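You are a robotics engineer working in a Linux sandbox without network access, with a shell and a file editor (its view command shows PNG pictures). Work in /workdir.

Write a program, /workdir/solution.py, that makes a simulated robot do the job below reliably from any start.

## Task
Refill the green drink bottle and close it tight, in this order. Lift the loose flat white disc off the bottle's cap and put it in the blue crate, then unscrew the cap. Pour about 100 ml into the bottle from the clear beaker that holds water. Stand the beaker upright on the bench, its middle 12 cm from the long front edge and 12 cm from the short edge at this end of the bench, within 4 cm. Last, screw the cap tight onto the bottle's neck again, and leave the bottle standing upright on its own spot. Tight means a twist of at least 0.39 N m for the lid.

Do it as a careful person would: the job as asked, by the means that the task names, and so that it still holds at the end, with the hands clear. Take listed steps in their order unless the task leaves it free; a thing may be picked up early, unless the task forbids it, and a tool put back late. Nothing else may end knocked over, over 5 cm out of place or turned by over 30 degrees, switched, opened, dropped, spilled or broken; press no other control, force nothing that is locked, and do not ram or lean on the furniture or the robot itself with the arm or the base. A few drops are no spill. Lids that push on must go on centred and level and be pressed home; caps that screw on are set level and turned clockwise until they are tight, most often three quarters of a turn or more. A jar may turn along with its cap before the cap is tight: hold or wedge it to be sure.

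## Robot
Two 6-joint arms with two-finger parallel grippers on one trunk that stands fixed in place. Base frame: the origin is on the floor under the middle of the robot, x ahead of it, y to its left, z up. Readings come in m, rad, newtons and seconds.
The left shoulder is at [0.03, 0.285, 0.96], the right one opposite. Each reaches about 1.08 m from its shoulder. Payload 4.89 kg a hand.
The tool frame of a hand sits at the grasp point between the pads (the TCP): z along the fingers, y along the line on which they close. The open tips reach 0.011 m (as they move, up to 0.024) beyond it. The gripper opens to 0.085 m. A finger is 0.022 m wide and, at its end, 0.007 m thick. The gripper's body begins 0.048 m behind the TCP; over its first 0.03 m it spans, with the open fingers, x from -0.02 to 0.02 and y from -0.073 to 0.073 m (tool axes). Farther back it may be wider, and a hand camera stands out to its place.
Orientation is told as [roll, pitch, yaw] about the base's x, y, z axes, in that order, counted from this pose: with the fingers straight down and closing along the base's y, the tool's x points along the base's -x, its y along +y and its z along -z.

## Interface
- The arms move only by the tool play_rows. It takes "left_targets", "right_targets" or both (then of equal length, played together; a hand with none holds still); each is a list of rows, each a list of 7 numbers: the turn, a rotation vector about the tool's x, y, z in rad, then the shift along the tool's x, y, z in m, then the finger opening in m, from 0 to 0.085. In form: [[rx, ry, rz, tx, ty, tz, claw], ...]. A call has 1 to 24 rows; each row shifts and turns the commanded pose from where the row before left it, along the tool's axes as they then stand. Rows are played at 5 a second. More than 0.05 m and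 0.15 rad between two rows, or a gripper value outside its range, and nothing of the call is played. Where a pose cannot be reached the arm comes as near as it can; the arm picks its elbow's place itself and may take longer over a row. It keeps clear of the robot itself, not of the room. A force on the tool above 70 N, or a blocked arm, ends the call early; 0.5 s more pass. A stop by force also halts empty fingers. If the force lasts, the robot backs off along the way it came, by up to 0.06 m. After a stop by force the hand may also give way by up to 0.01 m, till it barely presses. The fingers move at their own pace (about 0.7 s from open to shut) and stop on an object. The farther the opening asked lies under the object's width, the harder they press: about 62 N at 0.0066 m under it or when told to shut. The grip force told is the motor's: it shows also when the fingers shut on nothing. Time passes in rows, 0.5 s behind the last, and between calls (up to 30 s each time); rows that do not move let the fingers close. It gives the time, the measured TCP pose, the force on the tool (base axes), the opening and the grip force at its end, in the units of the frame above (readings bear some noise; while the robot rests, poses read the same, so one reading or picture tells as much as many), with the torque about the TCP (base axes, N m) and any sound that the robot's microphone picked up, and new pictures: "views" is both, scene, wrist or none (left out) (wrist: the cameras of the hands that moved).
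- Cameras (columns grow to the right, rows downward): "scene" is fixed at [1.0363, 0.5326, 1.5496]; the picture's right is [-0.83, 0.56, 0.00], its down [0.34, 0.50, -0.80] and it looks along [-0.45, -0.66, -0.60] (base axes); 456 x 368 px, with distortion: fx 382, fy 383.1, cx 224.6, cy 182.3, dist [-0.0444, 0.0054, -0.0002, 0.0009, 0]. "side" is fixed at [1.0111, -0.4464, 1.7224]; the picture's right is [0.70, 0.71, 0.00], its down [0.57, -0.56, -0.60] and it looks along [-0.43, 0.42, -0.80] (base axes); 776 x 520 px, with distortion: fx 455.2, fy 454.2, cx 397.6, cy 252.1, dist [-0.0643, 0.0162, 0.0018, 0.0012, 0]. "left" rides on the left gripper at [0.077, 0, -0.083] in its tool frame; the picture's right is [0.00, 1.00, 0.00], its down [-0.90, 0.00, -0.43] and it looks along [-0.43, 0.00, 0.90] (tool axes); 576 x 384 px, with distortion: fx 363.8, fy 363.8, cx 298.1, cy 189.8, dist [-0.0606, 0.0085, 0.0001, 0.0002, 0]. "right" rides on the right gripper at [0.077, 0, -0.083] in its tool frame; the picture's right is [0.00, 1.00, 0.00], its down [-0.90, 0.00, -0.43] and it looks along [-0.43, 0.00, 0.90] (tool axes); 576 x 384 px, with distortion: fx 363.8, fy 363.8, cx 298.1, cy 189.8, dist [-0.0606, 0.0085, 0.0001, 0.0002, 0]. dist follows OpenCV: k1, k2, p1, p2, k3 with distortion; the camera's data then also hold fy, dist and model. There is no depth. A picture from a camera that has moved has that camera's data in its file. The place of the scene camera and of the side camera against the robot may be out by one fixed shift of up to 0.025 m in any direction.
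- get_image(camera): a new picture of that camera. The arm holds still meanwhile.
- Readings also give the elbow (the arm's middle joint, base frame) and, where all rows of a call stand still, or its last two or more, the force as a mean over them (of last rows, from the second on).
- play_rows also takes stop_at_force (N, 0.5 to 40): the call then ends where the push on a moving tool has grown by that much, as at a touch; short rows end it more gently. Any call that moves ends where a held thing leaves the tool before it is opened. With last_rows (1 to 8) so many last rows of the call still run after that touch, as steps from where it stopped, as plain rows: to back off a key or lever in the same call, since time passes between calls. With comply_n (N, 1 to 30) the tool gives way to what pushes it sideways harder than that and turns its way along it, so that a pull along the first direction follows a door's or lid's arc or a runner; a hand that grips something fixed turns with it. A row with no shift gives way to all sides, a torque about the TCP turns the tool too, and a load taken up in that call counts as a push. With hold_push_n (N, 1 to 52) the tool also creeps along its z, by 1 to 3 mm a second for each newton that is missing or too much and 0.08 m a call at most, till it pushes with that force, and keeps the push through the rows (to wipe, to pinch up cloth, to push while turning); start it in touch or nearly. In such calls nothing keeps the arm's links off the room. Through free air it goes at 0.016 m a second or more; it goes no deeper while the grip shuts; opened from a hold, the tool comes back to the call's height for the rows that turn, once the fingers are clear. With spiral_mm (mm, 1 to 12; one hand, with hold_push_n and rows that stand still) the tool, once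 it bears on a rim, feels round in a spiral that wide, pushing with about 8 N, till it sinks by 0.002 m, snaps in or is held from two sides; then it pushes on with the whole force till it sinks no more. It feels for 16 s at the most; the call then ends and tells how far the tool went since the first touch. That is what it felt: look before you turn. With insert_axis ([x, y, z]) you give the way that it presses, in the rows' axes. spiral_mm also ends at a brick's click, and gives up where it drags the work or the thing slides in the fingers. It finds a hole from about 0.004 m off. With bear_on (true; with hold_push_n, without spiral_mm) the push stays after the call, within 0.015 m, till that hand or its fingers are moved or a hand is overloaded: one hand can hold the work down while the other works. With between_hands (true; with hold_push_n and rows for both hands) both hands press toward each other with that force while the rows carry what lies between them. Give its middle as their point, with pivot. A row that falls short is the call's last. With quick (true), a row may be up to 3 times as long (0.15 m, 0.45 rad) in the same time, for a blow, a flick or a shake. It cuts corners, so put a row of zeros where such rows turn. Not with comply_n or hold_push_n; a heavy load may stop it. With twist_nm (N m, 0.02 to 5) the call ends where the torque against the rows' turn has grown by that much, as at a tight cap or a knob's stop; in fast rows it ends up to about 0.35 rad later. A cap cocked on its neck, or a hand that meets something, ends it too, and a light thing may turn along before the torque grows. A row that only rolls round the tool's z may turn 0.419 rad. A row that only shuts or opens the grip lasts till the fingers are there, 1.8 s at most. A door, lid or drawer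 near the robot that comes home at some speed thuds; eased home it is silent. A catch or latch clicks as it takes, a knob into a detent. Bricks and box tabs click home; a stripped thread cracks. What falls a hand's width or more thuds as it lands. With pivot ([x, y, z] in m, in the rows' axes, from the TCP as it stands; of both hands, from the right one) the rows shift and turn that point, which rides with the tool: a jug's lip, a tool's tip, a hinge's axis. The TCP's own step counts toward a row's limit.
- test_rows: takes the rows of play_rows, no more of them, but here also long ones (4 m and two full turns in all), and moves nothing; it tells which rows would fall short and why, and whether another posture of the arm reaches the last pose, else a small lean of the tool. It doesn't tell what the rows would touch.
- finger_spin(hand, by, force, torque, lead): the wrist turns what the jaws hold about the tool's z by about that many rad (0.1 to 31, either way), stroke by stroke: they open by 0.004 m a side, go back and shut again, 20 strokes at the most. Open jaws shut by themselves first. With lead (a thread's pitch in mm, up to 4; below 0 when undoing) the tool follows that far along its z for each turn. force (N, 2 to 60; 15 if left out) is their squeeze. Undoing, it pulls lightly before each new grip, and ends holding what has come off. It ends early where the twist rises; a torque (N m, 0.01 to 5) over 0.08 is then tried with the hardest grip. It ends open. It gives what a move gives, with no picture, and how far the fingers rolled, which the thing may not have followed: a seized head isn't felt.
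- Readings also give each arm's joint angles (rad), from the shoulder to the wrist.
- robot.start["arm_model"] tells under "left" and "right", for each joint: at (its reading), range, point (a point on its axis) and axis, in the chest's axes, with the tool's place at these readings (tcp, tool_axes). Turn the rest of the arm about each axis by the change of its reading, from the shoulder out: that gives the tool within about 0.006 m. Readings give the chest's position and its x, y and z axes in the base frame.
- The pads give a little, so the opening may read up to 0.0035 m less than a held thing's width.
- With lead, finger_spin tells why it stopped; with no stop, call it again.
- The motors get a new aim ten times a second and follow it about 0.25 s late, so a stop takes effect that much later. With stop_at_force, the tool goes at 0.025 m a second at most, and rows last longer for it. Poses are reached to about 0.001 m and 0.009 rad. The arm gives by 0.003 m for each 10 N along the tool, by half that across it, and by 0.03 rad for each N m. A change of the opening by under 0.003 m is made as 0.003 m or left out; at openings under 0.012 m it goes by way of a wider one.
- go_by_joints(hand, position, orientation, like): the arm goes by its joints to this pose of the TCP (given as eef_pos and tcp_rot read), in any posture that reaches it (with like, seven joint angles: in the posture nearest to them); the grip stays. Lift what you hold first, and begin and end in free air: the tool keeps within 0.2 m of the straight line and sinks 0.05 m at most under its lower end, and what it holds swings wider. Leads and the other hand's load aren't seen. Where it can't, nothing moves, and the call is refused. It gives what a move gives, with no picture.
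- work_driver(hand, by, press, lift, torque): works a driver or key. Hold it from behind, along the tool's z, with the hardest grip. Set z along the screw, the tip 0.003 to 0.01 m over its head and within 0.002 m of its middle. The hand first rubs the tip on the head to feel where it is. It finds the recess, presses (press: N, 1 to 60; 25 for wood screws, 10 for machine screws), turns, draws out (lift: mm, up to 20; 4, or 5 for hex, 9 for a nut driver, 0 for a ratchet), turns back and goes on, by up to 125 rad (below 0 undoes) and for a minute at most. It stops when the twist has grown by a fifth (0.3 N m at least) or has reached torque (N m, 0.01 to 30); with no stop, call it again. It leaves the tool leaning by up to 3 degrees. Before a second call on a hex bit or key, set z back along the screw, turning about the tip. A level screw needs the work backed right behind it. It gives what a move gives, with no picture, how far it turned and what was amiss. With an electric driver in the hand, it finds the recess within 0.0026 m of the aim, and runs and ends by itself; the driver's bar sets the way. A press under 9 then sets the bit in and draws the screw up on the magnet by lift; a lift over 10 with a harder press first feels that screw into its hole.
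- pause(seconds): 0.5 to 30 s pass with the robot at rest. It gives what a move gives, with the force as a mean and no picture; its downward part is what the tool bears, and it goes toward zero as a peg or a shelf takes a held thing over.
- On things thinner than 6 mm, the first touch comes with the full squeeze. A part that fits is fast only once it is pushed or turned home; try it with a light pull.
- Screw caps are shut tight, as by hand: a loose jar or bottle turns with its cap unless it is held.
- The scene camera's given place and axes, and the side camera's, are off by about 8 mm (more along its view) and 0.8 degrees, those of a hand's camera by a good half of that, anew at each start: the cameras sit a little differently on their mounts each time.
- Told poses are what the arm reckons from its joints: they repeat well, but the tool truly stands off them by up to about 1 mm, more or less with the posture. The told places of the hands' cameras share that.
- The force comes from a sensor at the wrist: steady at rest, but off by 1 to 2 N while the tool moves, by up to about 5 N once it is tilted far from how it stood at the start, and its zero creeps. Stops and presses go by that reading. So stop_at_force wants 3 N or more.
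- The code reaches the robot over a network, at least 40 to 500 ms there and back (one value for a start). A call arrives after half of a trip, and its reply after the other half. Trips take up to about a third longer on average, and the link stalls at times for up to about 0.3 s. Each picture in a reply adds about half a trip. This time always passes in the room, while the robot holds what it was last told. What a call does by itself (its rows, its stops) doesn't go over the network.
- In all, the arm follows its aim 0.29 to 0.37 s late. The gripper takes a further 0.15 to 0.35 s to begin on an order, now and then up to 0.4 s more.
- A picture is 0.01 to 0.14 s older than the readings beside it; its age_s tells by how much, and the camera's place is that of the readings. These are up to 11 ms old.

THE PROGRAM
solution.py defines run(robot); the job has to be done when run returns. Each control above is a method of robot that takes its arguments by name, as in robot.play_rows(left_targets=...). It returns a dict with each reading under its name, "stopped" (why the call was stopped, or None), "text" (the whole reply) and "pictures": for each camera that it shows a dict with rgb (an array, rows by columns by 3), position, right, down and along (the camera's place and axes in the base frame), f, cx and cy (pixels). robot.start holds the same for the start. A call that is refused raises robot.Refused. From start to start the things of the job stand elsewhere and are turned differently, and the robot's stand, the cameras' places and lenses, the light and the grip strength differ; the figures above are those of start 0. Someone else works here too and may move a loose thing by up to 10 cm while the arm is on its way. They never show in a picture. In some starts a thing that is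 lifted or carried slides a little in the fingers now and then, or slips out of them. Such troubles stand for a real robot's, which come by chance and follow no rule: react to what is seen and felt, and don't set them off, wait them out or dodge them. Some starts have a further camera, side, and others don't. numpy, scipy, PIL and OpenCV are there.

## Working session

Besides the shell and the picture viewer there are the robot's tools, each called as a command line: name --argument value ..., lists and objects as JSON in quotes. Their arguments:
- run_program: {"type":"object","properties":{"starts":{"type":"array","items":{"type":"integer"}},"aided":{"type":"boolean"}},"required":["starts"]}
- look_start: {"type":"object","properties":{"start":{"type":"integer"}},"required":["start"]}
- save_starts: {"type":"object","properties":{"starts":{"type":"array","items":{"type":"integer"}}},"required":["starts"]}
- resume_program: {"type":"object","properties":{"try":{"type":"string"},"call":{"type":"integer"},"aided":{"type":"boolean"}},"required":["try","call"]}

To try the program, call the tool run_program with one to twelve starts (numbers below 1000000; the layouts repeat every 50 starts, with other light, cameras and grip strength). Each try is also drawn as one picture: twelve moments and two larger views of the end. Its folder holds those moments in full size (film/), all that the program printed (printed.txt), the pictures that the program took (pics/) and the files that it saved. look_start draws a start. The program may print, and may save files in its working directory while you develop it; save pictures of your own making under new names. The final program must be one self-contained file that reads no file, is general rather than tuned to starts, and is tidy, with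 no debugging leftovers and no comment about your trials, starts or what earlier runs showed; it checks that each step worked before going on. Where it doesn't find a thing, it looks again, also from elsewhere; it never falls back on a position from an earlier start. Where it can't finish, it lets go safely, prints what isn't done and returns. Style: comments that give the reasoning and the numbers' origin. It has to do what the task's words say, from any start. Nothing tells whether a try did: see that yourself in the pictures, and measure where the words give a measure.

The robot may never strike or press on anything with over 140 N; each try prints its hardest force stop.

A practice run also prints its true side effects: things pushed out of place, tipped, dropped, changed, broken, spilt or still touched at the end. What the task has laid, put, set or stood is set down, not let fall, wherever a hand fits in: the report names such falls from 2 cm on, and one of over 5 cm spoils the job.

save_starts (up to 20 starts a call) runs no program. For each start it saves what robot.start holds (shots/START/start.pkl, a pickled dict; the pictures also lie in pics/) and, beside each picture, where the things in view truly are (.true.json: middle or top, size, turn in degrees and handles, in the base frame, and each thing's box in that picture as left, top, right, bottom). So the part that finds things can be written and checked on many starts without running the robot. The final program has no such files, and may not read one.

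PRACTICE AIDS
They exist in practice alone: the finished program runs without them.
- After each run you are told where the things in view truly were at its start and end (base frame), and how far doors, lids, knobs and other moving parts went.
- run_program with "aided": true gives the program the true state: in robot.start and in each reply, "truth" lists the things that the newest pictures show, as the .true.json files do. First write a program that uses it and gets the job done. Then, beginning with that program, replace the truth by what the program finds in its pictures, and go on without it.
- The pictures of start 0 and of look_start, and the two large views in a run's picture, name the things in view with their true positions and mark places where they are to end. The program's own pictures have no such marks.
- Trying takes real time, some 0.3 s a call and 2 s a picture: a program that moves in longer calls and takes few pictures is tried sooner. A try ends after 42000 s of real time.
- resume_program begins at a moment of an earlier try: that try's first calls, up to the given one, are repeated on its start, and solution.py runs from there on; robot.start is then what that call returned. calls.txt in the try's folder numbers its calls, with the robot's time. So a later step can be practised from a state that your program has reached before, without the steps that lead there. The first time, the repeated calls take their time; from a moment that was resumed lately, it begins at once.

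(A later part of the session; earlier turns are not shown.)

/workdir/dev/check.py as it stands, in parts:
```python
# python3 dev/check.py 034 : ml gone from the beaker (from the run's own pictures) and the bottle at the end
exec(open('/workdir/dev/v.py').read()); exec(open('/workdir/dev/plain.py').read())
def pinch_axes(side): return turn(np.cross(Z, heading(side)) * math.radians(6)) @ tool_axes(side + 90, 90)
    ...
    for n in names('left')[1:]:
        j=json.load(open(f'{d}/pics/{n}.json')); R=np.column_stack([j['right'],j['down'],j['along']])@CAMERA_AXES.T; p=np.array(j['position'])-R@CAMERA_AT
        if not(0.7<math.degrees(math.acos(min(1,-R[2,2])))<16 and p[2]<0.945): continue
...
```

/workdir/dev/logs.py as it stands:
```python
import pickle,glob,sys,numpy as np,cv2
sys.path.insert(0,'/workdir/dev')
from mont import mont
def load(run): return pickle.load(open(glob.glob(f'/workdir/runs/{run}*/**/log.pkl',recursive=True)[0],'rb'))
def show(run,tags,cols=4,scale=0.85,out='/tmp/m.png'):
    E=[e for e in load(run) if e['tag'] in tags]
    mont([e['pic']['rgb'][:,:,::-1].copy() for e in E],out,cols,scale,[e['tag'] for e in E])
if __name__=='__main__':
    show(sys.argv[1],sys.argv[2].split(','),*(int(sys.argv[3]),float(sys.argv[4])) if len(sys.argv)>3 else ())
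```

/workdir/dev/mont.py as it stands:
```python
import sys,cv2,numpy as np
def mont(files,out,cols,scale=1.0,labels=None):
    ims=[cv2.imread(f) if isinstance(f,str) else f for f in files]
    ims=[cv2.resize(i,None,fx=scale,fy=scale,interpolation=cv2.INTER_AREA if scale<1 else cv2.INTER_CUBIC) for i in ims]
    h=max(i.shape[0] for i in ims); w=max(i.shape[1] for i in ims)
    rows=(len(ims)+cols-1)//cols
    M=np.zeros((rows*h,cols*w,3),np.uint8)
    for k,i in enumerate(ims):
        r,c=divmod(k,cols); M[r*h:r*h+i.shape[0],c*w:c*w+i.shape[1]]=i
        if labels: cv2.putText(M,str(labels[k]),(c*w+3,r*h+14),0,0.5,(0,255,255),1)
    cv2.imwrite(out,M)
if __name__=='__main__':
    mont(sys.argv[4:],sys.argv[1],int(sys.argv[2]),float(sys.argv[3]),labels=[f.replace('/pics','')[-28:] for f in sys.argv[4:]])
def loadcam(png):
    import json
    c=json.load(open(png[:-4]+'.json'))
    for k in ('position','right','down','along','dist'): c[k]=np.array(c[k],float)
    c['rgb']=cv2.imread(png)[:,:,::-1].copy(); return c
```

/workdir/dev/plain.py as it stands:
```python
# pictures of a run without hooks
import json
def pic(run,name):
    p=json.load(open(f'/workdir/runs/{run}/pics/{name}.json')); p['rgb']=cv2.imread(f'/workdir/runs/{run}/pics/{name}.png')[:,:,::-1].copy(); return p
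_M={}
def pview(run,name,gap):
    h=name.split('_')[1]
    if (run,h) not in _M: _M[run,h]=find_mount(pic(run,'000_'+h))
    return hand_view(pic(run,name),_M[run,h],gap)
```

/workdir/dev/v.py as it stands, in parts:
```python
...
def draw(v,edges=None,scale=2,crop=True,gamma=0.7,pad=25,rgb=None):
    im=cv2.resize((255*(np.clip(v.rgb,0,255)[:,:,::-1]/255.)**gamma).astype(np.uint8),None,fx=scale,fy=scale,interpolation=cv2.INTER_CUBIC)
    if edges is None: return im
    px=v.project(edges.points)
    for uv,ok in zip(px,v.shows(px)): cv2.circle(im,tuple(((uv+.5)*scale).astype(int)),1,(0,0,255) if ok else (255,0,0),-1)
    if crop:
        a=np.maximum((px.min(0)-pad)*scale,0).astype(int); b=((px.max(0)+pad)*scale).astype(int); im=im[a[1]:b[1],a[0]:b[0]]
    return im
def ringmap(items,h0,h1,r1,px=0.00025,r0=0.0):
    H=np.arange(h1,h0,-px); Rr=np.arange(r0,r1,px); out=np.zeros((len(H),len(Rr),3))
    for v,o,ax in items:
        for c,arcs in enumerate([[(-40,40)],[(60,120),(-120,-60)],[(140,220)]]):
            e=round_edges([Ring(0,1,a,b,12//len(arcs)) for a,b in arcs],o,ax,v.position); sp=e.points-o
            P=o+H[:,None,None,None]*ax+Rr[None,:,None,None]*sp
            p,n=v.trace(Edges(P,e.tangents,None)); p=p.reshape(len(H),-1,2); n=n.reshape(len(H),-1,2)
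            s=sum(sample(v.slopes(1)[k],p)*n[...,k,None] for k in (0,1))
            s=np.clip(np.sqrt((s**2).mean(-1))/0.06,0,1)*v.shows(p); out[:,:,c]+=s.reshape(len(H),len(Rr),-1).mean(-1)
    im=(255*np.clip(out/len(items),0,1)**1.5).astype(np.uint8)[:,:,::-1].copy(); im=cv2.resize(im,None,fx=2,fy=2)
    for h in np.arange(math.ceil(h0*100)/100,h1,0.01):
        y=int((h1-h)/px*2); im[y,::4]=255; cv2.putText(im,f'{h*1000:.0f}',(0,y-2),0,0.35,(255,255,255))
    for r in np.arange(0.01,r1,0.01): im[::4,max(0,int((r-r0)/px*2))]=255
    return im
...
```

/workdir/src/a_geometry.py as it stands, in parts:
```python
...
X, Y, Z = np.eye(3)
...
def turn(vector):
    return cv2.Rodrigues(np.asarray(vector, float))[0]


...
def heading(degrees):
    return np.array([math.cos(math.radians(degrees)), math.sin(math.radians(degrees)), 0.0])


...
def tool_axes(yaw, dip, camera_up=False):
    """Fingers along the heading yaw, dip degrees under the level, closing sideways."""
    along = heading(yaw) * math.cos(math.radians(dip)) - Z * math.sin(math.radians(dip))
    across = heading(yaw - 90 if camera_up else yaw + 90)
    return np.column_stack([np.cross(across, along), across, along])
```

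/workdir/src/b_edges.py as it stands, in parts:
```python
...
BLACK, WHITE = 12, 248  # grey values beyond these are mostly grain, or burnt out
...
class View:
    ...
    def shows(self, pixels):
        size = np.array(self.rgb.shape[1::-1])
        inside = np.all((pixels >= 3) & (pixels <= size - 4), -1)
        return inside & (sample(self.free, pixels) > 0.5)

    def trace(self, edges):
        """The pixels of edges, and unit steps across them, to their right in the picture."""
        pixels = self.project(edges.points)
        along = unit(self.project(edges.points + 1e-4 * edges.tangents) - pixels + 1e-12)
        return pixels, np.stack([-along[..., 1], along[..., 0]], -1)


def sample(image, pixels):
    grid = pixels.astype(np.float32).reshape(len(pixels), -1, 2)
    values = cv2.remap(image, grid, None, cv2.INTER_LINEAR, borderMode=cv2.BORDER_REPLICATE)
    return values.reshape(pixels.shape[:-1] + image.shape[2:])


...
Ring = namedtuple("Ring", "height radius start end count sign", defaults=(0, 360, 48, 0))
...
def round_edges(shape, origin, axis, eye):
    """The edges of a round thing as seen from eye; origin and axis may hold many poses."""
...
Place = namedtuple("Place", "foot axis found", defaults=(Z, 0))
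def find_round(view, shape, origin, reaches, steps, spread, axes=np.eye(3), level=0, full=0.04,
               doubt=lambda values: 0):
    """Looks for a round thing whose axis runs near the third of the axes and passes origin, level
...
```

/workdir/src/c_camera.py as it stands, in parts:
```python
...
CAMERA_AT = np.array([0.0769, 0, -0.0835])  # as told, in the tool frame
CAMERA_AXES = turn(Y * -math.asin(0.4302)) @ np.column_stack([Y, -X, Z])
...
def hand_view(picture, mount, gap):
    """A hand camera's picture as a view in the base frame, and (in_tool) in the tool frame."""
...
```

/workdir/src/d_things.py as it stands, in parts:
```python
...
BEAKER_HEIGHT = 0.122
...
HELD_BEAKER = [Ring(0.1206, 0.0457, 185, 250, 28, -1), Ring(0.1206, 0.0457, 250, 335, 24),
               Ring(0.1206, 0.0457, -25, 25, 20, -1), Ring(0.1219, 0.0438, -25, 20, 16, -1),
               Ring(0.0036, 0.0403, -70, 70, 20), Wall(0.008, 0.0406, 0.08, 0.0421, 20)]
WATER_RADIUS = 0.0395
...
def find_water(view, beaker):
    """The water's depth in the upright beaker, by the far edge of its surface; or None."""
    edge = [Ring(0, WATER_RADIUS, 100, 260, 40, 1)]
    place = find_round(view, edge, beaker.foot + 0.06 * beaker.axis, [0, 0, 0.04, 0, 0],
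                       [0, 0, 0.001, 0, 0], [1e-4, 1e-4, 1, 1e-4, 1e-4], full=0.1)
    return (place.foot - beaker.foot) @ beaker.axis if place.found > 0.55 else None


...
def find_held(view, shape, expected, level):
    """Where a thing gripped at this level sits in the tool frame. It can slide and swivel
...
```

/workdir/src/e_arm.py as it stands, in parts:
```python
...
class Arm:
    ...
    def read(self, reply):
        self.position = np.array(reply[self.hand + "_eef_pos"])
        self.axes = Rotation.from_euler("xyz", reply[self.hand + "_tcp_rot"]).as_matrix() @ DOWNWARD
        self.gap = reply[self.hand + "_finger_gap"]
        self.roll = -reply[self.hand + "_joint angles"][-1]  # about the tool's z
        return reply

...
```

run_program --starts '[304,402,403,405,406,409,411,412,414,415,417,418]'

```text
start 304: the program ran to its end; ended at 353 s after 202 calls; force stops 0; side effects: none; picture: runs/038_start304/film.png
truly, at the start (base frame, m): plastic lid middle [0.96, -0.065, 1.014], turned -90.0 degrees; sample crate middle [0.732, -0.109, 0.83], turned 11.0 degrees; drink bottle middle [0.96, -0.065, 0.892], turned -35.0 degrees; beaker middle [0.898, 0.252, 0.841], turned 12.0 degrees; lab bench middle [1.027, -1.565, 0.39], turned -90.0 degrees
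truly, at the end (base frame, m): plastic lid middle [0.775, -0.161, 0.789], turned -103.0 degrees; sample crate middle [0.732, -0.109, 0.83], turned 11.0 degrees; drink bottle middle [0.96, -0.065, 0.892], turned -40.0 degrees; beaker middle [0.669, 0.195, 0.841], turned 59.0 degrees; lab bench middle [1.027, -1.565, 0.39], turned -90.0 degrees; lid middle [0.96, -0.065, 1.0], turned -6.0 degrees; sample bag middle [0.701, -0.039, 0.845], turned 101.0 degrees; sample bag middle [0.758, -0.028, 0.836], turned 101.0 degrees; sample bag middle [0.734, -0.02, 0.842], turned 101.0 degrees; sample bag middle [0.723, -0.028, 0.837], turned 101.0 degrees; sample bag middle [0.665, -0.04, 0.848], turned 101.0 degrees; sample bag middle [0.686, -0.03, 0.841], turned 101.0 degrees; sample bag middle [0.652, -0.048, 0.845], turned 101.0 degrees; silica gel packet middle [0.904, -0.362, 0.783], turned -84.0 degrees; test order form middle [0.824, -0.41, 0.78], its own corners [[0.793, -0.514, 0.78], [0.912, -0.473, 0.78], [0.854, -0.307, 0.78], [0.736, -0.347, 0.78]], 100% lying open; lid middle [1.102, -0.247, 0.86], turned -90.0 degrees

start 402: the program ran to its end; ended at 370 s after 192 calls; force stops 0; side effects: none; picture: runs/038_start402/film.png
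truly, at the start (base frame, m): plastic lid middle [0.86, -0.064, 1.014], turned -90.0 degrees; sample crate middle [0.635, -0.129, 0.83], turned 174.0 degrees; drink bottle middle [0.86, -0.064, 0.892], turned -35.0 degrees; beaker middle [0.534, 0.281, 0.841], turned 175.0 degrees; lab bench middle [0.927, -1.565, 0.39], turned -90.0 degrees
truly, at the end (base frame, m): plastic lid middle [0.668, -0.072, 0.789], turned -119.0 degrees; sample crate middle [0.635, -0.129, 0.83], turned 174.0 degrees; drink bottle middle [0.86, -0.064, 0.892], turned -38.0 degrees; beaker middle [0.565, 0.195, 0.841], turned 176.0 degrees; lab bench middle [0.927, -1.565, 0.39], turned -90.0 degrees; lid middle [0.86, -0.064, 1.0], turned -9.0 degrees; sample bag middle [0.679, -0.215, 0.848], turned -96.0 degrees; sample bag middle [0.694, -0.21, 0.845], turned -96.0 degrees; sample bag middle [0.644, -0.205, 0.845], turned -96.0 degrees; sample bag middle [0.656, -0.219, 0.841], turned -96.0 degrees; sample bag middle [0.62, -0.209, 0.837], turned -96.0 degrees; sample bag middle [0.607, -0.214, 0.842], turned -96.0 degrees; sample bag middle [0.586, -0.199, 0.836], turned -96.0 degrees; silica gel packet middle [0.804, -0.362, 0.783], turned -84.0 degrees; test order form middle [0.724, -0.41, 0.78], its own corners [[0.694, -0.514, 0.78], [0.812, -0.473, 0.78], [0.754, -0.306, 0.78], [0.636, -0.347, 0.78]], 100% lying open; lid middle [1.002, -0.247, 0.86], turned -90.0 degrees

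start 403: the program ran to its end; ended at 420 s after 218 calls; force stops 0; side effects: spilled 56 ml or g; something was spilt; picture: runs/038_start403/film.png
truly, at the start (base frame, m): plastic lid middle [0.91, -0.064, 1.014], turned -90.0 degrees; sample crate middle [0.628, -0.158, 0.83], turned -94.0 degrees; drink bottle middle [0.91, -0.064, 0.892], turned -35.0 degrees; beaker middle [0.6, 0.057, 0.841], turned -99.0 degrees; lab bench middle [0.977, -1.565, 0.39], turned -90.0 degrees
truly, at the end (base frame, m): plastic lid middle [0.569, -0.126, 0.789], turned -31.0 degrees; sample crate middle [0.628, -0.158, 0.83], turned -94.0 degrees; drink bottle middle [0.91, -0.065, 0.892], turned -39.0 degrees; beaker middle [0.619, 0.196, 0.841], turned 109.0 degrees; lab bench middle [0.977, -1.565, 0.39], turned -90.0 degrees; lid middle [0.91, -0.065, 1.0], turned -3.0 degrees; sample bag middle [0.713, -0.183, 0.842], turned -4.0 degrees; sample bag middle [0.704, -0.147, 0.845], turned -4.0 degrees; sample bag middle [0.712, -0.111, 0.848], turned -4.0 degrees; sample bag middle [0.717, -0.135, 0.841], turned -4.0 degrees; sample bag middle [0.708, -0.171, 0.837], turned -4.0 degrees; sample bag middle [0.7, -0.205, 0.836], turned -4.0 degrees; sample bag middle [0.708, -0.097, 0.845], turned -4.0 degrees; silica gel packet middle [0.854, -0.362, 0.783], turned -84.0 degrees; test order form middle [0.774, -0.41, 0.78], its own corners [[0.744, -0.514, 0.78], [0.862, -0.473, 0.78], [0.804, -0.306, 0.78], [0.686, -0.347, 0.78]], 100% lying open; lid middle [1.052, -0.247, 0.86], turned -90.0 degrees
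Trying again: the beaker has slipped out of the fingers.

start 405: the program ran to its end; ended at 448 s after 285 calls; force stops 0; side effects: none; picture: runs/038_start405/film.png
truly, at the start (base frame, m): plastic lid middle [0.91, -0.065, 1.014], turned -90.0 degrees; sample crate middle [0.623, -0.151, 0.83], turned -84.0 degrees; drink bottle middle [0.91, -0.065, 0.892], turned -35.0 degrees; beaker middle [0.832, 0.248, 0.841], turned -136.0 degrees; lab bench middle [0.977, -1.565, 0.39], turned -90.0 degrees
truly, at the end (base frame, m): plastic lid middle [0.56, -0.13, 0.789], turned -21.0 degrees; sample crate middle [0.623, -0.151, 0.83], turned -84.0 degrees; drink bottle middle [0.909, -0.064, 0.892], turned -40.0 degrees; beaker middle [0.617, 0.195, 0.841], turned -137.0 degrees; lab bench middle [0.977, -1.565, 0.39], turned -90.0 degrees; lid middle [0.909, -0.064, 1.0], turned -4.0 degrees; sample bag middle [0.711, -0.161, 0.842], turned 6.0 degrees; sample bag middle [0.696, -0.127, 0.845], turned 6.0 degrees; sample bag middle [0.702, -0.184, 0.836], turned 6.0 degrees; sample bag middle [0.704, -0.149, 0.837], turned 6.0 degrees; sample bag middle [0.706, -0.112, 0.841], turned 6.0 degrees; sample bag middle [0.698, -0.09, 0.848], turned 6.0 degrees; sample bag middle [0.69, -0.077, 0.845], turned 6.0 degrees; silica gel packet middle [0.854, -0.362, 0.783], turned -84.0 degrees; test order form middle [0.774, -0.41, 0.78], its own corners [[0.743, -0.514, 0.78], [0.862, -0.473, 0.78], [0.804, -0.307, 0.78], [0.686, -0.347, 0.78]], 100% lying open; lid middle [1.052, -0.247, 0.86], turned -90.0 degrees
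Trying again: the bottle had slid in the fingers.

start 406: the program ran to its end; ended at 245 s after 140 calls; force stops 0; side effects: drink tipped; drink was pushed out of place; picture: runs/038_start406/film.png
truly, at the start (base frame, m): plastic lid middle [0.86, -0.115, 1.014], turned -90.0 degrees; sample crate middle [0.617, -0.167, 0.83], turned -108.0 degrees; drink bottle middle [0.86, -0.115, 0.892], turned -35.0 degrees; beaker middle [0.609, 0.223, 0.841], turned 116.0 degrees; lab bench middle [0.927, -1.615, 0.39], turned -90.0 degrees
truly, at the end (base frame, m): plastic lid middle [0.568, -0.12, 0.789], turned -43.0 degrees; sample crate middle [0.617, -0.167, 0.83], turned -108.0 degrees; drink bottle middle [0.625, 0.103, 0.811], turned 131.0 degrees; beaker middle [0.568, 0.148, 0.841], turned 115.0 degrees; lab bench middle [0.927, -1.615, 0.39], turned -90.0 degrees; sample bag middle [0.675, -0.23, 0.836], turned -18.0 degrees; sample bag middle [0.694, -0.212, 0.842], turned -18.0 degrees; sample bag middle [0.692, -0.199, 0.837], turned -18.0 degrees; sample bag middle [0.693, -0.175, 0.845], turned -18.0 degrees; sample bag middle [0.709, -0.166, 0.841], turned -18.0 degrees; sample bag middle [0.71, -0.142, 0.848], turned -18.0 degrees; sample bag middle [0.709, -0.127, 0.845], turned -18.0 degrees; sample bag middle [0.538, -0.492, 0.783], turned 2.0 degrees; sample bag middle [0.611, -0.495, 0.783], turned 2.0 degrees; sample bag middle [0.582, -0.538, 0.79], turned -6.0 degrees
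Trying again: the bottle has slipped out of the fingers.
Stopped: the bottle has been lost on the way.
Not done: pour the water; stand the beaker at its goal; screw the cap tight; stand the bottle on its spot.

start 409: the program ran to its end; ended at 341 s after 186 calls; force stops 0; side effects: none; picture: runs/038_start409/film.png
truly, at the start (base frame, m): plastic lid middle [0.91, -0.115, 1.014], turned -90.0 degrees; sample crate middle [0.671, -0.221, 0.83], turned -99.0 degrees; drink bottle middle [0.91, -0.115, 0.892], turned -35.0 degrees; beaker middle [0.623, -0.007, 0.841], turned -180.0 degrees; lab bench middle [0.977, -1.615, 0.39], turned -90.0 degrees
truly, at the end (base frame, m): plastic lid middle [0.618, -0.185, 0.789], turned -34.0 degrees; sample crate middle [0.671, -0.221, 0.83], turned -99.0 degrees; drink bottle middle [0.91, -0.114, 0.892], turned -37.0 degrees; beaker middle [0.619, 0.148, 0.841], turned 174.0 degrees; lab bench middle [0.977, -1.615, 0.39], turned -90.0 degrees; lid middle [0.91, -0.114, 1.0], turned -10.0 degrees; sample bag middle [0.748, -0.216, 0.845], turned -9.0 degrees; sample bag middle [0.759, -0.182, 0.848], turned -9.0 degrees; sample bag middle [0.754, -0.253, 0.842], turned -9.0 degrees; sample bag middle [0.762, -0.205, 0.841], turned -9.0 degrees; sample bag middle [0.75, -0.241, 0.837], turned -9.0 degrees; sample bag middle [0.756, -0.167, 0.845], turned -9.0 degrees; sample bag middle [0.739, -0.274, 0.836], turned -9.0 degrees; silica gel packet middle [0.854, -0.412, 0.783], turned -84.0 degrees; test order form middle [0.774, -0.46, 0.78], its own corners [[0.743, -0.564, 0.78], [0.862, -0.523, 0.78], [0.804, -0.357, 0.78], [0.686, -0.397, 0.78]], 100% lying open; lid middle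 [1.052, -0.297, 0.86], turned -90.0 degrees

start 411: the program ran to its end; ended at 292 s after 167 calls; force stops 0; side effects: none; picture: runs/038_start411/film.png
truly, at the start (base frame, m): plastic lid middle [0.91, -0.065, 1.014], turned -90.0 degrees; sample crate middle [0.671, -0.171, 0.83], turned -99.0 degrees; drink bottle middle [0.91, -0.065, 0.892], turned -35.0 degrees; beaker middle [0.659, 0.269, 0.841], turned -147.0 degrees; lab bench middle [0.977, -1.565, 0.39], turned -90.0 degrees
truly, at the end (base frame, m): plastic lid middle [0.617, -0.134, 0.789], turned -34.0 degrees; sample crate middle [0.671, -0.171, 0.83], turned -99.0 degrees; drink bottle middle [0.912, -0.065, 0.892], turned -39.0 degrees; beaker middle [0.62, 0.196, 0.841], turned -144.0 degrees; lab bench middle [0.977, -1.565, 0.39], turned -90.0 degrees; sample bag middle [0.748, -0.166, 0.845], turned -9.0 degrees; sample bag middle [0.759, -0.132, 0.848], turned -9.0 degrees; sample bag middle [0.754, -0.203, 0.842], turned -9.0 degrees; sample bag middle [0.762, -0.155, 0.841], turned -9.0 degrees; sample bag middle [0.75, -0.191, 0.837], turned -9.0 degrees; sample bag middle [0.756, -0.117, 0.845], turned -9.0 degrees; sample bag middle [0.739, -0.224, 0.836], turned -9.0 degrees; silica gel packet middle [0.854, -0.362, 0.783], turned -84.0 degrees; test order form middle [0.774, -0.41, 0.78], its own corners [[0.743, -0.514, 0.78], [0.862, -0.473, 0.78], [0.804, -0.307, 0.78], [0.686, -0.347, 0.78]], 100% lying open; lid middle [1.052, -0.247, 0.86], turned -90.0 degrees; lid middle [0.748, 0.075, 0.788], turned -162.0 degrees
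Stopped: the water isn't seen in the beaker.
Not done: pour the water; stand the beaker at its goal; screw the cap tight; stand the bottle on its spot.

start 412: the program ran to its end; ended at 340 s after 202 calls; force stops 0; side effects: none; picture: runs/038_start412/film.png
truly, at the start (base frame, m): plastic lid middle [0.91, -0.015, 1.014], turned -90.0 degrees; sample crate middle [0.698, -0.092, 0.83], turned 178.0 degrees; drink bottle middle [0.91, -0.015, 0.892], turned -35.0 degrees; beaker middle [0.807, 0.315, 0.841], turned -110.0 degrees; lab bench middle [0.977, -1.515, 0.39], turned -90.0 degrees
truly, at the end (base frame, m): plastic lid middle [0.727, -0.034, 0.789], turned -115.0 degrees; sample crate middle [0.698, -0.092, 0.83], turned 178.0 degrees; drink bottle middle [0.914, -0.01, 0.892], turned -39.0 degrees; beaker middle [0.618, 0.247, 0.841], turned -114.0 degrees; lab bench middle [0.977, -1.515, 0.39], turned -90.0 degrees; lid middle [0.914, -0.01, 1.0], turned -14.0 degrees; sample bag middle [0.749, -0.174, 0.848], turned -92.0 degrees; sample bag middle [0.763, -0.169, 0.845], turned -92.0 degrees; sample bag middle [0.713, -0.168, 0.845], turned -92.0 degrees; sample bag middle [0.726, -0.18, 0.841], turned -92.0 degrees; sample bag middle [0.677, -0.179, 0.842], turned -92.0 degrees; sample bag middle [0.689, -0.173, 0.837], turned -92.0 degrees; sample bag middle [0.655, -0.166, 0.836], turned -92.0 degrees; silica gel packet middle [0.854, -0.312, 0.783], turned -84.0 degrees; test order form middle [0.774, -0.36, 0.78], its own corners [[0.743, -0.464, 0.78], [0.862, -0.423, 0.78], [0.804, -0.257, 0.78], [0.686, -0.297, 0.78]], 100% lying open; lid middle [1.052, -0.197, 0.86], turned -90.0 degrees

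start 414: the program ran to its end; ended at 381 s after 195 calls; force stops 0; side effects: none; picture: runs/038_start414/film.png
truly, at the start (base frame, m): plastic lid middle [0.86, -0.014, 1.014], turned -90.0 degrees; sample crate middle [0.66, -0.103, 0.83], turned -180.0 degrees; drink bottle middle [0.86, -0.014, 0.892], turned -35.0 degrees; beaker middle [0.703, 0.122, 0.841], turned 115.0 degrees; lab bench middle [0.927, -1.515, 0.39], turned -90.0 degrees
truly, at the end (base frame, m): plastic lid middle [0.69, -0.045, 0.789], turned -113.0 degrees; sample crate middle [0.66, -0.103, 0.83], turned -180.0 degrees; drink bottle middle [0.859, -0.014, 0.892], turned -38.0 degrees; beaker middle [0.571, 0.246, 0.841], turned 101.0 degrees; lab bench middle [0.927, -1.515, 0.39], turned -90.0 degrees; lid middle [0.859, -0.014, 1.0], turned -154.0 degrees; sample bag middle [0.713, -0.184, 0.848], turned -90.0 degrees; sample bag middle [0.677, -0.178, 0.845], turned -90.0 degrees; sample bag middle [0.727, -0.178, 0.845], turned -90.0 degrees; sample bag middle [0.69, -0.19, 0.841], turned -90.0 degrees; sample bag middle [0.641, -0.19, 0.842], turned -90.0 degrees; sample bag middle [0.653, -0.184, 0.837], turned -90.0 degrees; sample bag middle [0.619, -0.178, 0.836], turned -90.0 degrees; silica gel packet middle [0.804, -0.312, 0.783], turned -84.0 degrees; test order form middle [0.724, -0.36, 0.78], its own corners [[0.694, -0.464, 0.78], [0.812, -0.423, 0.78], [0.754, -0.256, 0.78], [0.636, -0.297, 0.78]], 100% lying open; lid middle [1.002, -0.197, 0.86], turned -90.0 degrees
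truly, parts that move: left gas strut turns from -40 (shut) to 25 (open) degrees: -0 at the start, -0 to -0 on the way, -0 at the end; left strut rod slides from -10 (shut) to 135 (open) mm: 0.2 at the start, 0.2 to 0.2 on the way, 0.2 at the end

start 415: the program ran to its end; ended at 366 s after 202 calls; force stops 0; side effects: none; picture: runs/038_start415/film.png
truly, at the start (base frame, m): plastic lid middle [0.96, -0.015, 1.014], turned -90.0 degrees; sample crate middle [0.65, -0.077, 0.83], turned 177.0 degrees; drink bottle middle [0.96, -0.015, 0.892], turned -35.0 degrees; beaker middle [0.787, 0.314, 0.841], turned 101.0 degrees; lab bench middle [1.027, -1.515, 0.39], turned -90.0 degrees; sample bag middle [0.627, -0.163, 0.842], turned -93.0 degrees; sample bag middle [0.605, -0.15, 0.836], turned -93.0 degrees; sample bag middle [0.64, -0.158, 0.837], turned -93.0 degrees; sample bag middle [0.663, -0.153, 0.845], turned -93.0 degrees; sample bag middle [0.676, -0.165, 0.841], turned -93.0 degrees; sample bag middle [0.699, -0.16, 0.848], turned -93.0 degrees; sample bag middle [0.713, -0.155, 0.845], turned -93.0 degrees
truly, at the end (base frame, m): plastic lid middle [0.675, -0.019, 0.789], turned -119.0 degrees; sample crate middle [0.65, -0.077, 0.83], turned 177.0 degrees; drink bottle middle [0.96, -0.015, 0.892], turned -39.0 degrees; beaker middle [0.668, 0.247, 0.841], turned 96.0 degrees; lab bench middle [1.027, -1.515, 0.39], turned -90.0 degrees; lid middle [0.96, -0.015, 1.0], turned -5.0 degrees; sample bag middle [0.713, -0.155, 0.845], turned -93.0 degrees; sample bag middle [0.699, -0.16, 0.848], turned -93.0 degrees; sample bag middle [0.676, -0.165, 0.841], turned -93.0 degrees; sample bag middle [0.663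, -0.153, 0.845], turned -93.0 degrees; sample bag middle [0.64, -0.158, 0.837], turned -93.0 degrees; sample bag middle [0.627, -0.163, 0.842], turned -93.0 degrees; sample bag middle [0.605, -0.15, 0.836], turned -93.0 degrees; silica gel packet middle [0.904, -0.312, 0.783], turned -84.0 degrees; test order form middle [0.824, -0.36, 0.78], its own corners [[0.793, -0.464, 0.78], [0.912, -0.423, 0.78], [0.854, -0.257, 0.78], [0.736, -0.297, 0.78]], 100% lying open; lid middle [1.102, -0.197, 0.86], turned -90.0 degrees

start 417: the program ran to its end; ended at 327 s after 194 calls; force stops 0; side effects: none; picture: runs/038_start417/film.png
truly, at the start (base frame, m): plastic lid middle [0.91, -0.015, 1.014], turned -90.0 degrees; sample crate middle [0.647, -0.024, 0.83], turned 0.0 degrees; drink bottle middle [0.91, -0.015, 0.892], turned -35.0 degrees; beaker middle [0.901, 0.291, 0.841], turned -75.0 degrees; lab bench middle [0.977, -1.515, 0.39], turned -90.0 degrees
truly, at the end (base frame, m): plastic lid middle [0.679, -0.083, 0.789], turned -114.0 degrees; sample crate middle [0.647, -0.024, 0.83], turned 0.0 degrees; drink bottle middle [0.91, -0.015, 0.892], turned -38.0 degrees; beaker middle [0.621, 0.246, 0.841], turned -1.0 degrees; lab bench middle [0.977, -1.515, 0.39], turned -90.0 degrees; lid middle [0.91, -0.015, 1.0], turned -9.0 degrees; sample bag middle [0.688, 0.051, 0.836], turned 90.0 degrees; sample bag middle [0.665, 0.063, 0.842], turned 90.0 degrees; sample bag middle [0.63, 0.051, 0.845], turned 90.0 degrees; sample bag middle [0.653, 0.057, 0.837], turned 90.0 degrees; sample bag middle [0.616, 0.063, 0.841], turned 90.0 degrees; sample bag middle [0.594, 0.056, 0.848], turned 90.0 degrees; sample bag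 middle [0.58, 0.05, 0.845], turned 90.0 degrees; silica gel packet middle [0.854, -0.312, 0.783], turned -84.0 degrees; test order form middle [0.774, -0.36, 0.78], its own corners [[0.743, -0.464, 0.78], [0.862, -0.423, 0.78], [0.804, -0.257, 0.78], [0.686, -0.297, 0.78]], 100% lying open; lid middle [1.052, -0.197, 0.86], turned -90.0 degrees
truly, parts that move: left gas strut turns from -40 (shut) to 25 (open) degrees: -0 at the start, -0 to -0 on the way, -0 at the end

start 418: the program ran to its end; ended at 375 s after 201 calls; force stops 0; side effects: none; picture: runs/038_start418/film.png
truly, at the start (base frame, m): plastic lid middle [0.91, -0.064, 1.014], turned -90.0 degrees; sample crate middle [0.642, -0.088, 0.83], turned 40.0 degrees; drink bottle middle [0.91, -0.064, 0.892], turned -35.0 degrees; beaker middle [0.875, 0.269, 0.841], turned 64.0 degrees; lab bench middle [0.977, -1.565, 0.39], turned -90.0 degrees
truly, at the end (base frame, m): plastic lid middle [0.702, -0.114, 0.789], turned -75.0 degrees; sample crate middle [0.642, -0.088, 0.83], turned 40.0 degrees; drink bottle middle [0.913, -0.064, 0.892], turned -40.0 degrees; beaker middle [0.619, 0.197, 0.841], turned 94.0 degrees; lab bench middle [0.977, -1.565, 0.39], turned -90.0 degrees; lid middle [0.913, -0.064, 1.0], turned -2.0 degrees; sample bag middle [0.582, -0.041, 0.845], turned 130.0 degrees; sample bag middle [0.55, -0.06, 0.848], turned 130.0 degrees; sample bag middle [0.543, -0.073, 0.845], turned 130.0 degrees; sample bag middle [0.626, -0.004, 0.836], turned 130.0 degrees; sample bag middle [0.596, -0.022, 0.837], turned 130.0 degrees; sample bag middle [0.601, -0.009, 0.842], turned 130.0 degrees; sample bag middle [0.564, -0.041, 0.841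], turned 130.0 degrees; silica gel packet middle [0.854, -0.362, 0.783], turned -84.0 degrees; test order form middle [0.774, -0.41, 0.78], its own corners [[0.744, -0.514, 0.78], [0.862, -0.473, 0.78], [0.804, -0.306, 0.78], [0.686, -0.347, 0.78]], 100% lying open; lid middle [1.052, -0.247, 0.86], turned -90.0 degrees
```

```bash
cd /workdir; for s in 403 406; do echo == $s; ls runs/038_start$s/film | tr '\n' ' '; echo; ls runs/038_start$s/pics | grep png | sed 's/.png//; s/_left/L/; s/_right/R/' | tr '\n' ' '; echo; done; awk '$1>=84 && $1<=125 {printf "%s:%s:%s ", $1,$2,substr($4,1,4)}' runs/038_start403/calls.txt; echo; awk '$1>=84 && $1<=125 {printf "%s:%s:%s ", $1,$2,substr($4,1,4)}' runs/038_start406/calls.txt; python3 - <<'E'
import cv2,numpy as np
a=cv2.imread('/workdir/runs/038_start403/film.png')[:600]; b=cv2.imread('/workdir/runs/038_start406/film.png')[:600]
cv2.imwrite('/tmp/m.png',np.vstack([a[200:],b[200:]]))
E
```

```text
== 403
00_0s.png 01_27s.png 02_48s.png 03_74s.png 04_99s.png 05_128s.png 06_152s.png 07_189s.png 08_234s.png 09_292s.png 10_348s.png 11_420s.png 
000L 000R 000_scene 000_side 002R 006L 008L 012R 015R 017R 027R 040R 045R 047R 050R 064R 065R 068L 099L 101L 111L 115L 117L 123L 133L 136L 138L 140L 143L 146L 151L 157L 161R 163R 166L 180L 181L 184L 191L 195L 197L 200L 211R 214L 217L 240R 247R 257R 
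== 406
00_0s.png 01_17s.png 02_35s.png 03_50s.png 04_69s.png 05_89s.png 06_106s.png 07_132s.png 08_161s.png 09_181s.png 10_217s.png 11_245s.png 
000L 000R 000_scene 000_side 002R 006L 008L 011L 015R 017R 020R 030R 042R 047R 049R 052R 064R 067R 068R 070L 100L 110L 112L 115L 117L 123L 130L 132L 143L 145L 146L 152L 156L 163L 
84:171.5:test 85:174.2:play 86:177.1:play 87:177.4:get_ 88:178.4:test 89:181.2:play 90:181.4:get_ 91:183.6:play 92:184.0:get_ 93:185.4:play 94:188.9:play 95:190.6:play 96:192.3:play 97:192.6:get_ 98:193.6:test 99:195.4:play 100:197.3:play 101:199.4:play 102:201.5:play 103:201.8:test 104:203.7:play 105:206.4:play 106:206.7:get_ 107:209.9:play 108:210.2:get_ 109:213.6:play 110:213.9:get_ 111:216.8:play 112:217.1:get_ 113:218.2:test 114:220.9:play 115:221.2:get_ 116:223.4:play 117:223.7:get_ 118:225.0:play 119:228.5:play 120:230.4:play 121:232.1:play 122:232.4:get_ 123:233.5:test 124:236.8:play 125:239.5:play 
84:154.5:test 85:157.0:play 86:161.1:play 87:161.3:get_ 88:163.7:play 89:163.9:get_ 90:164.6:test 91:167.3:play 92:167.5:get_ 93:169.4:play 94:169.5:get_ 95:170.6:play 96:173.9:play 97:175.5:play 98:177.0:play 99:177.1:get_ 100:177.9:test 101:181.0:play 102:184.2:play 103:186.9:play 104:187.8:play 105:187.9:get_ 106:189.9:play 107:190.0:get_ 108:194.0:play 109:196.9:play 110:199.0:play 111:202.4:play 112:202.5:test 113:205.6:play 114:207.7:play 115:208.7:play 116:208.8:get_ 117:210.4:play 118:210.5:get_ 119:211.2:get_ 120:212.0:test 121:214.7:play 122:217.5:play 123:220.2:play 124:220.3:get_ 125:221.1:test 
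```

View /tmp/m.png

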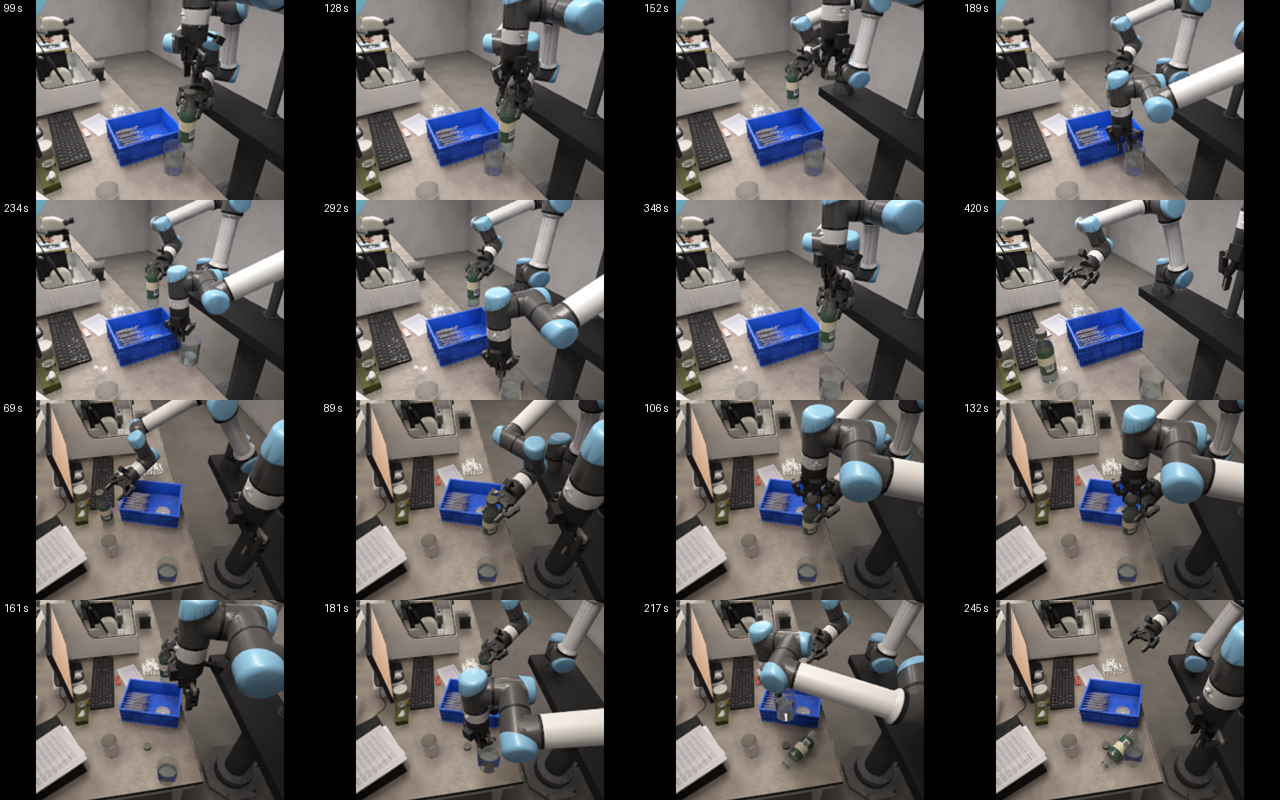

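```bash
cd /workdir; cat > /tmp/t.py <<'E'
exec(open('/workdir/dev/v.py').read()); exec(open('/workdir/dev/plain.py').read())
def pinch_axes(side): return turn(np.cross(Z, heading(side)) * math.radians(6)) @ tool_axes(side + 90, 90)
A=pinch_axes(0); EXPECT=Place(-(0.0412*X+(BEAKER_HEIGHT-0.006)*Z)@A,Z@A)
r='038_start411'; d='/workdir/runs/'+r; ims=[]
ns=sorted(os.path.basename(f)[:-4] for f in glob.glob(f'{d}/pics/*_left.png')); print(ns)
for n in ns[5:]:
    j=json.load(open(f'{d}/pics/{n}.json')); R=np.column_stack([j['right'],j['down'],j['along']])@CAMERA_AXES.T; p=np.array(j['position'])-R@CAMERA_AT
    if not(0.7<math.degrees(math.acos(min(1,-R[2,2])))<16): continue
    v=pview(r,n,0.006); h=find_held(v,HELD_BEAKER,EXPECT,0.11)
    if h.found<0.4: continue
    b=Place(p+R@h.foot,R@h.axis); edge = [Ring(0, WATER_RADIUS, 100, 260, 40, 1)]
    w = find_round(v, edge, b.foot + 0.06 * b.axis, [0, 0, 0.04, 0, 0],[0, 0, 0.001, 0, 0], [1e-4, 1e-4, 1, 1e-4, 1e-4], full=0.1)
    print(n,(p*1000).round(),round(h.found,2),'depth',round(1000*(w.foot-b.foot)@b.axis,1),round(w.found,2))
    im=draw(v,round_edges(edge,w.foot,w.axis,v.position),scale=1,crop=False); cv2.putText(im,n,(5,20),0,.7,(0,255,255),2); ims.append(im)
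ims=[ims[0],ims[1],ims[2],ims[4]]
r='038_start403'
for n in ('133_left','138_left'):
    im=draw(pview(r,n,.085),None,scale=1); cv2.putText(im,'403 '+n,(5,20),0,.7,(0,255,255),2); ims.append(im)
cv2.imwrite('/tmp/m.png',np.vstack([np.hstack(ims[k:k+2]) for k in range(0,6,2)]))
E
python3 /tmp/t.py
```

```text
['000_left', '006_left', '008_left', '071_left', '102_left', '106_left', '116_left', '120_left', '122_left', '128_left', '134_left', '141_left', '155_left', '156_left', '158_left', '160_left', '162_left', '170_left', '178_left']
120_left [ 686.  236. 1025.] 0.47 depth 25.3 0.14
122_left [686. 236. 944.] 0.51 depth 25.5 0.38
128_left [686. 237. 895.] 0.83 depth 59.3 0.72
155_left [646. 163. 930.] 0.79 depth 38.7 0.75
156_left [646. 163. 930.] 0.8 depth 38.9 0.72
158_left [646. 164. 960.] 0.78 depth 92.5 0.44
160_left [646. 164. 990.] 0.8 depth 67.5 0.28
162_left [ 646.  164. 1020.] 0.83 depth 92.9 0.2
170_left [646. 163. 930.] 0.79 depth 38.4 0.78
178_left [646. 163. 956.] 0.52 depth 24.8 0.22
```

View /tmp/m.png

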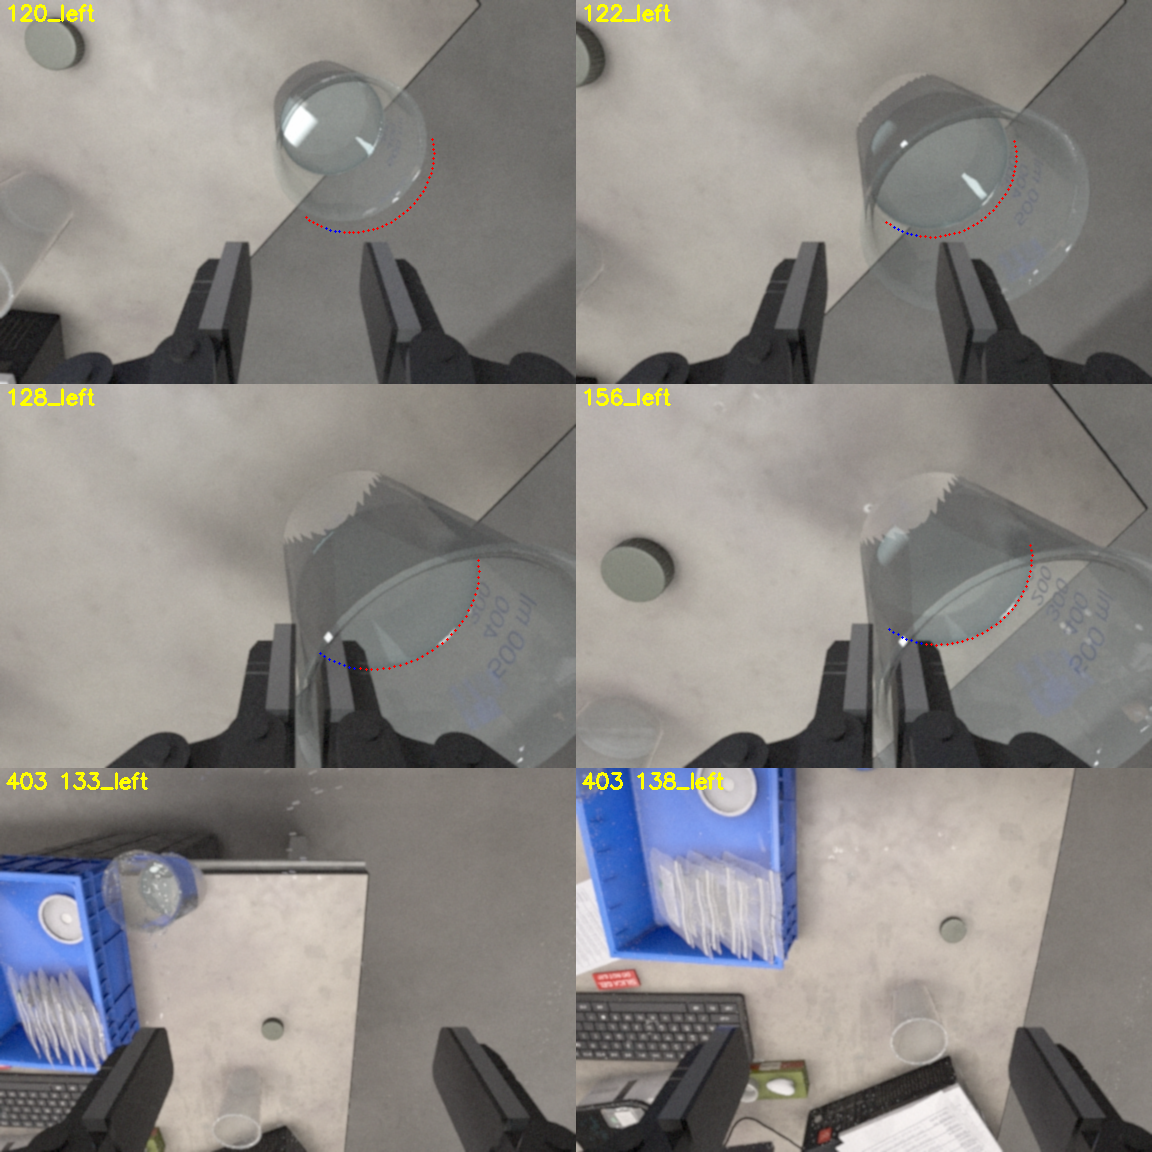

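```bash
cd /workdir; cat > dev/waterb.py <<'E'
exec(open('/workdir/dev/v.py').read()); exec(open('/workdir/dev/plain.py').read())
def pinch_axes(side): return turn(np.cross(Z, heading(side)) * math.radians(6)) @ tool_axes(side + 90, 90)
A=pinch_axes(0); EXPECT=Place(-(0.0412*X+(BEAKER_HEIGHT-0.006)*Z)@A,Z@A)
F='/workdir/dev/water.pkl'
if not os.path.exists(F):
    W=[]
    for d in sorted(glob.glob('/workdir/runs/03[4578]_*')):
        r=os.path.basename(d)
        for n in sorted(os.path.basename(f)[:-4] for f in glob.glob(f'{d}/pics/*_left.png'))[5:]:
            j=json.load(open(f'{d}/pics/{n}.json')); R=np.column_stack([j['right'],j['down'],j['along']])@CAMERA_AXES.T; p=np.array(j['position'])-R@CAMERA_AT
            if not(0.7<math.degrees(math.acos(min(1,-R[2,2])))<16 and (p[2]<0.94 or r=='038_start411' and n[:3] in('158','160','162'))): continue
            v=pview(r,n,0.006); h=find_held(v,HELD_BEAKER,EXPECT,0.11)
            if h.found<0.6: continue
            b=Place(p+R@h.foot,R@h.axis); W.append(dict(run=r,n=n,M=_M[r,'left'],b=tuple(b),old=find_water(v,b),z=p[2]))
    for w in W:
        first=w['z']<0.91; same=[u['old'] for u in W if u['run']==w['run'] and (u['z']<0.91)==first and u['old']]
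        w['ref']=w['old'] if first and w['old'] else np.median(same)
    pickle.dump(W,open(F,'wb'))
W=pickle.load(open(F,'rb'))
def wview(w): return hand_view(pic(w['run'],w['n']),w['M'],0.006)
E
cat > /tmp/t.py <<'E'
exec(open('/workdir/dev/waterb.py').read())
print(len(W),[(w['run'][9:],w['n']) for w in W if w['old'] is None or abs(w['old']-w['ref'])>.002])
P=[]
st=np.arange(-6,6.1,1)
for w in W:
    v=wview(w); b=Place(*w['b']); e=round_edges([Ring(0,WATER_RADIUS,100,260,40,1)],b.foot+w['ref']*b.axis,b.axis,v.position); px,ac=v.trace(e); ok=v.shows(px)
    P.append(np.log(sample(v.rgb,px[:,None]+st[:,None]*ac[:,None])+BLACK)[ok])
Q=np.concatenate(P); Q=Q-Q[:,:3].mean(1,keepdims=True)
print('profile inside->outside, median, grey'); print(np.median(Q.mean(-1),0)*100); print('red-blue',np.median(Q[...,0]-Q[...,2],0)*100); print('red-green',np.median(Q[...,0]-Q[...,1],0)*100)
step=lambda q:(q[:,-4:-1].mean(1)-q[:,1:4].mean(1))
G=np.array([np.median(step(p).mean(-1)) for p in P]); C=np.array([np.median(step(p)@[1,-.5,-.5]) for p in P])
print('grey step pct',np.percentile(G,[0,5,25,50,75,100])*100,'colour step pct',np.percentile(C,[0,5,25,50,75,100])*100)
s=step(Q); print('per point: grey>0.02',(s.mean(-1)>.02).mean(),'grey<-0.02',(s.mean(-1)<-.02).mean(),'colour>0.015',((s@[1,-.5,-.5])>.015).mean())
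E
python3 /tmp/t.py
```

```text
167 [('405', '220_left'), ('405', '221_left'), ('406', '146_left'), ('406', '156_left'), ('411', '158_left'), ('411', '160_left'), ('411', '162_left')]
profile inside->outside, median, grey
[ 1.22  0.1  -1.37 -3.2  -3.04  1.17  7.14 12.32 15.19 16.69 17.82 18.24 18.33]
red-blue [ 0.8  -0.   -0.81 -1.32 -0.46  2.11  5.82  9.61 12.26 13.53 13.95 14.03 14.01]
red-green [ 0.57  0.   -0.59 -1.05 -0.52  1.41  3.96  6.32  7.88  8.57  8.83  8.86  8.85]
grey step pct [-5.64  5.42 16.84 19.26 20.63 31.08] colour step pct [-0.14  7.87 11.14 12.37 12.71 13.38]
per point: grey>0.02 0.8260056127221702 grey<-0.02 0.12011225444340505 colour>0.015 0.9646398503274088
```

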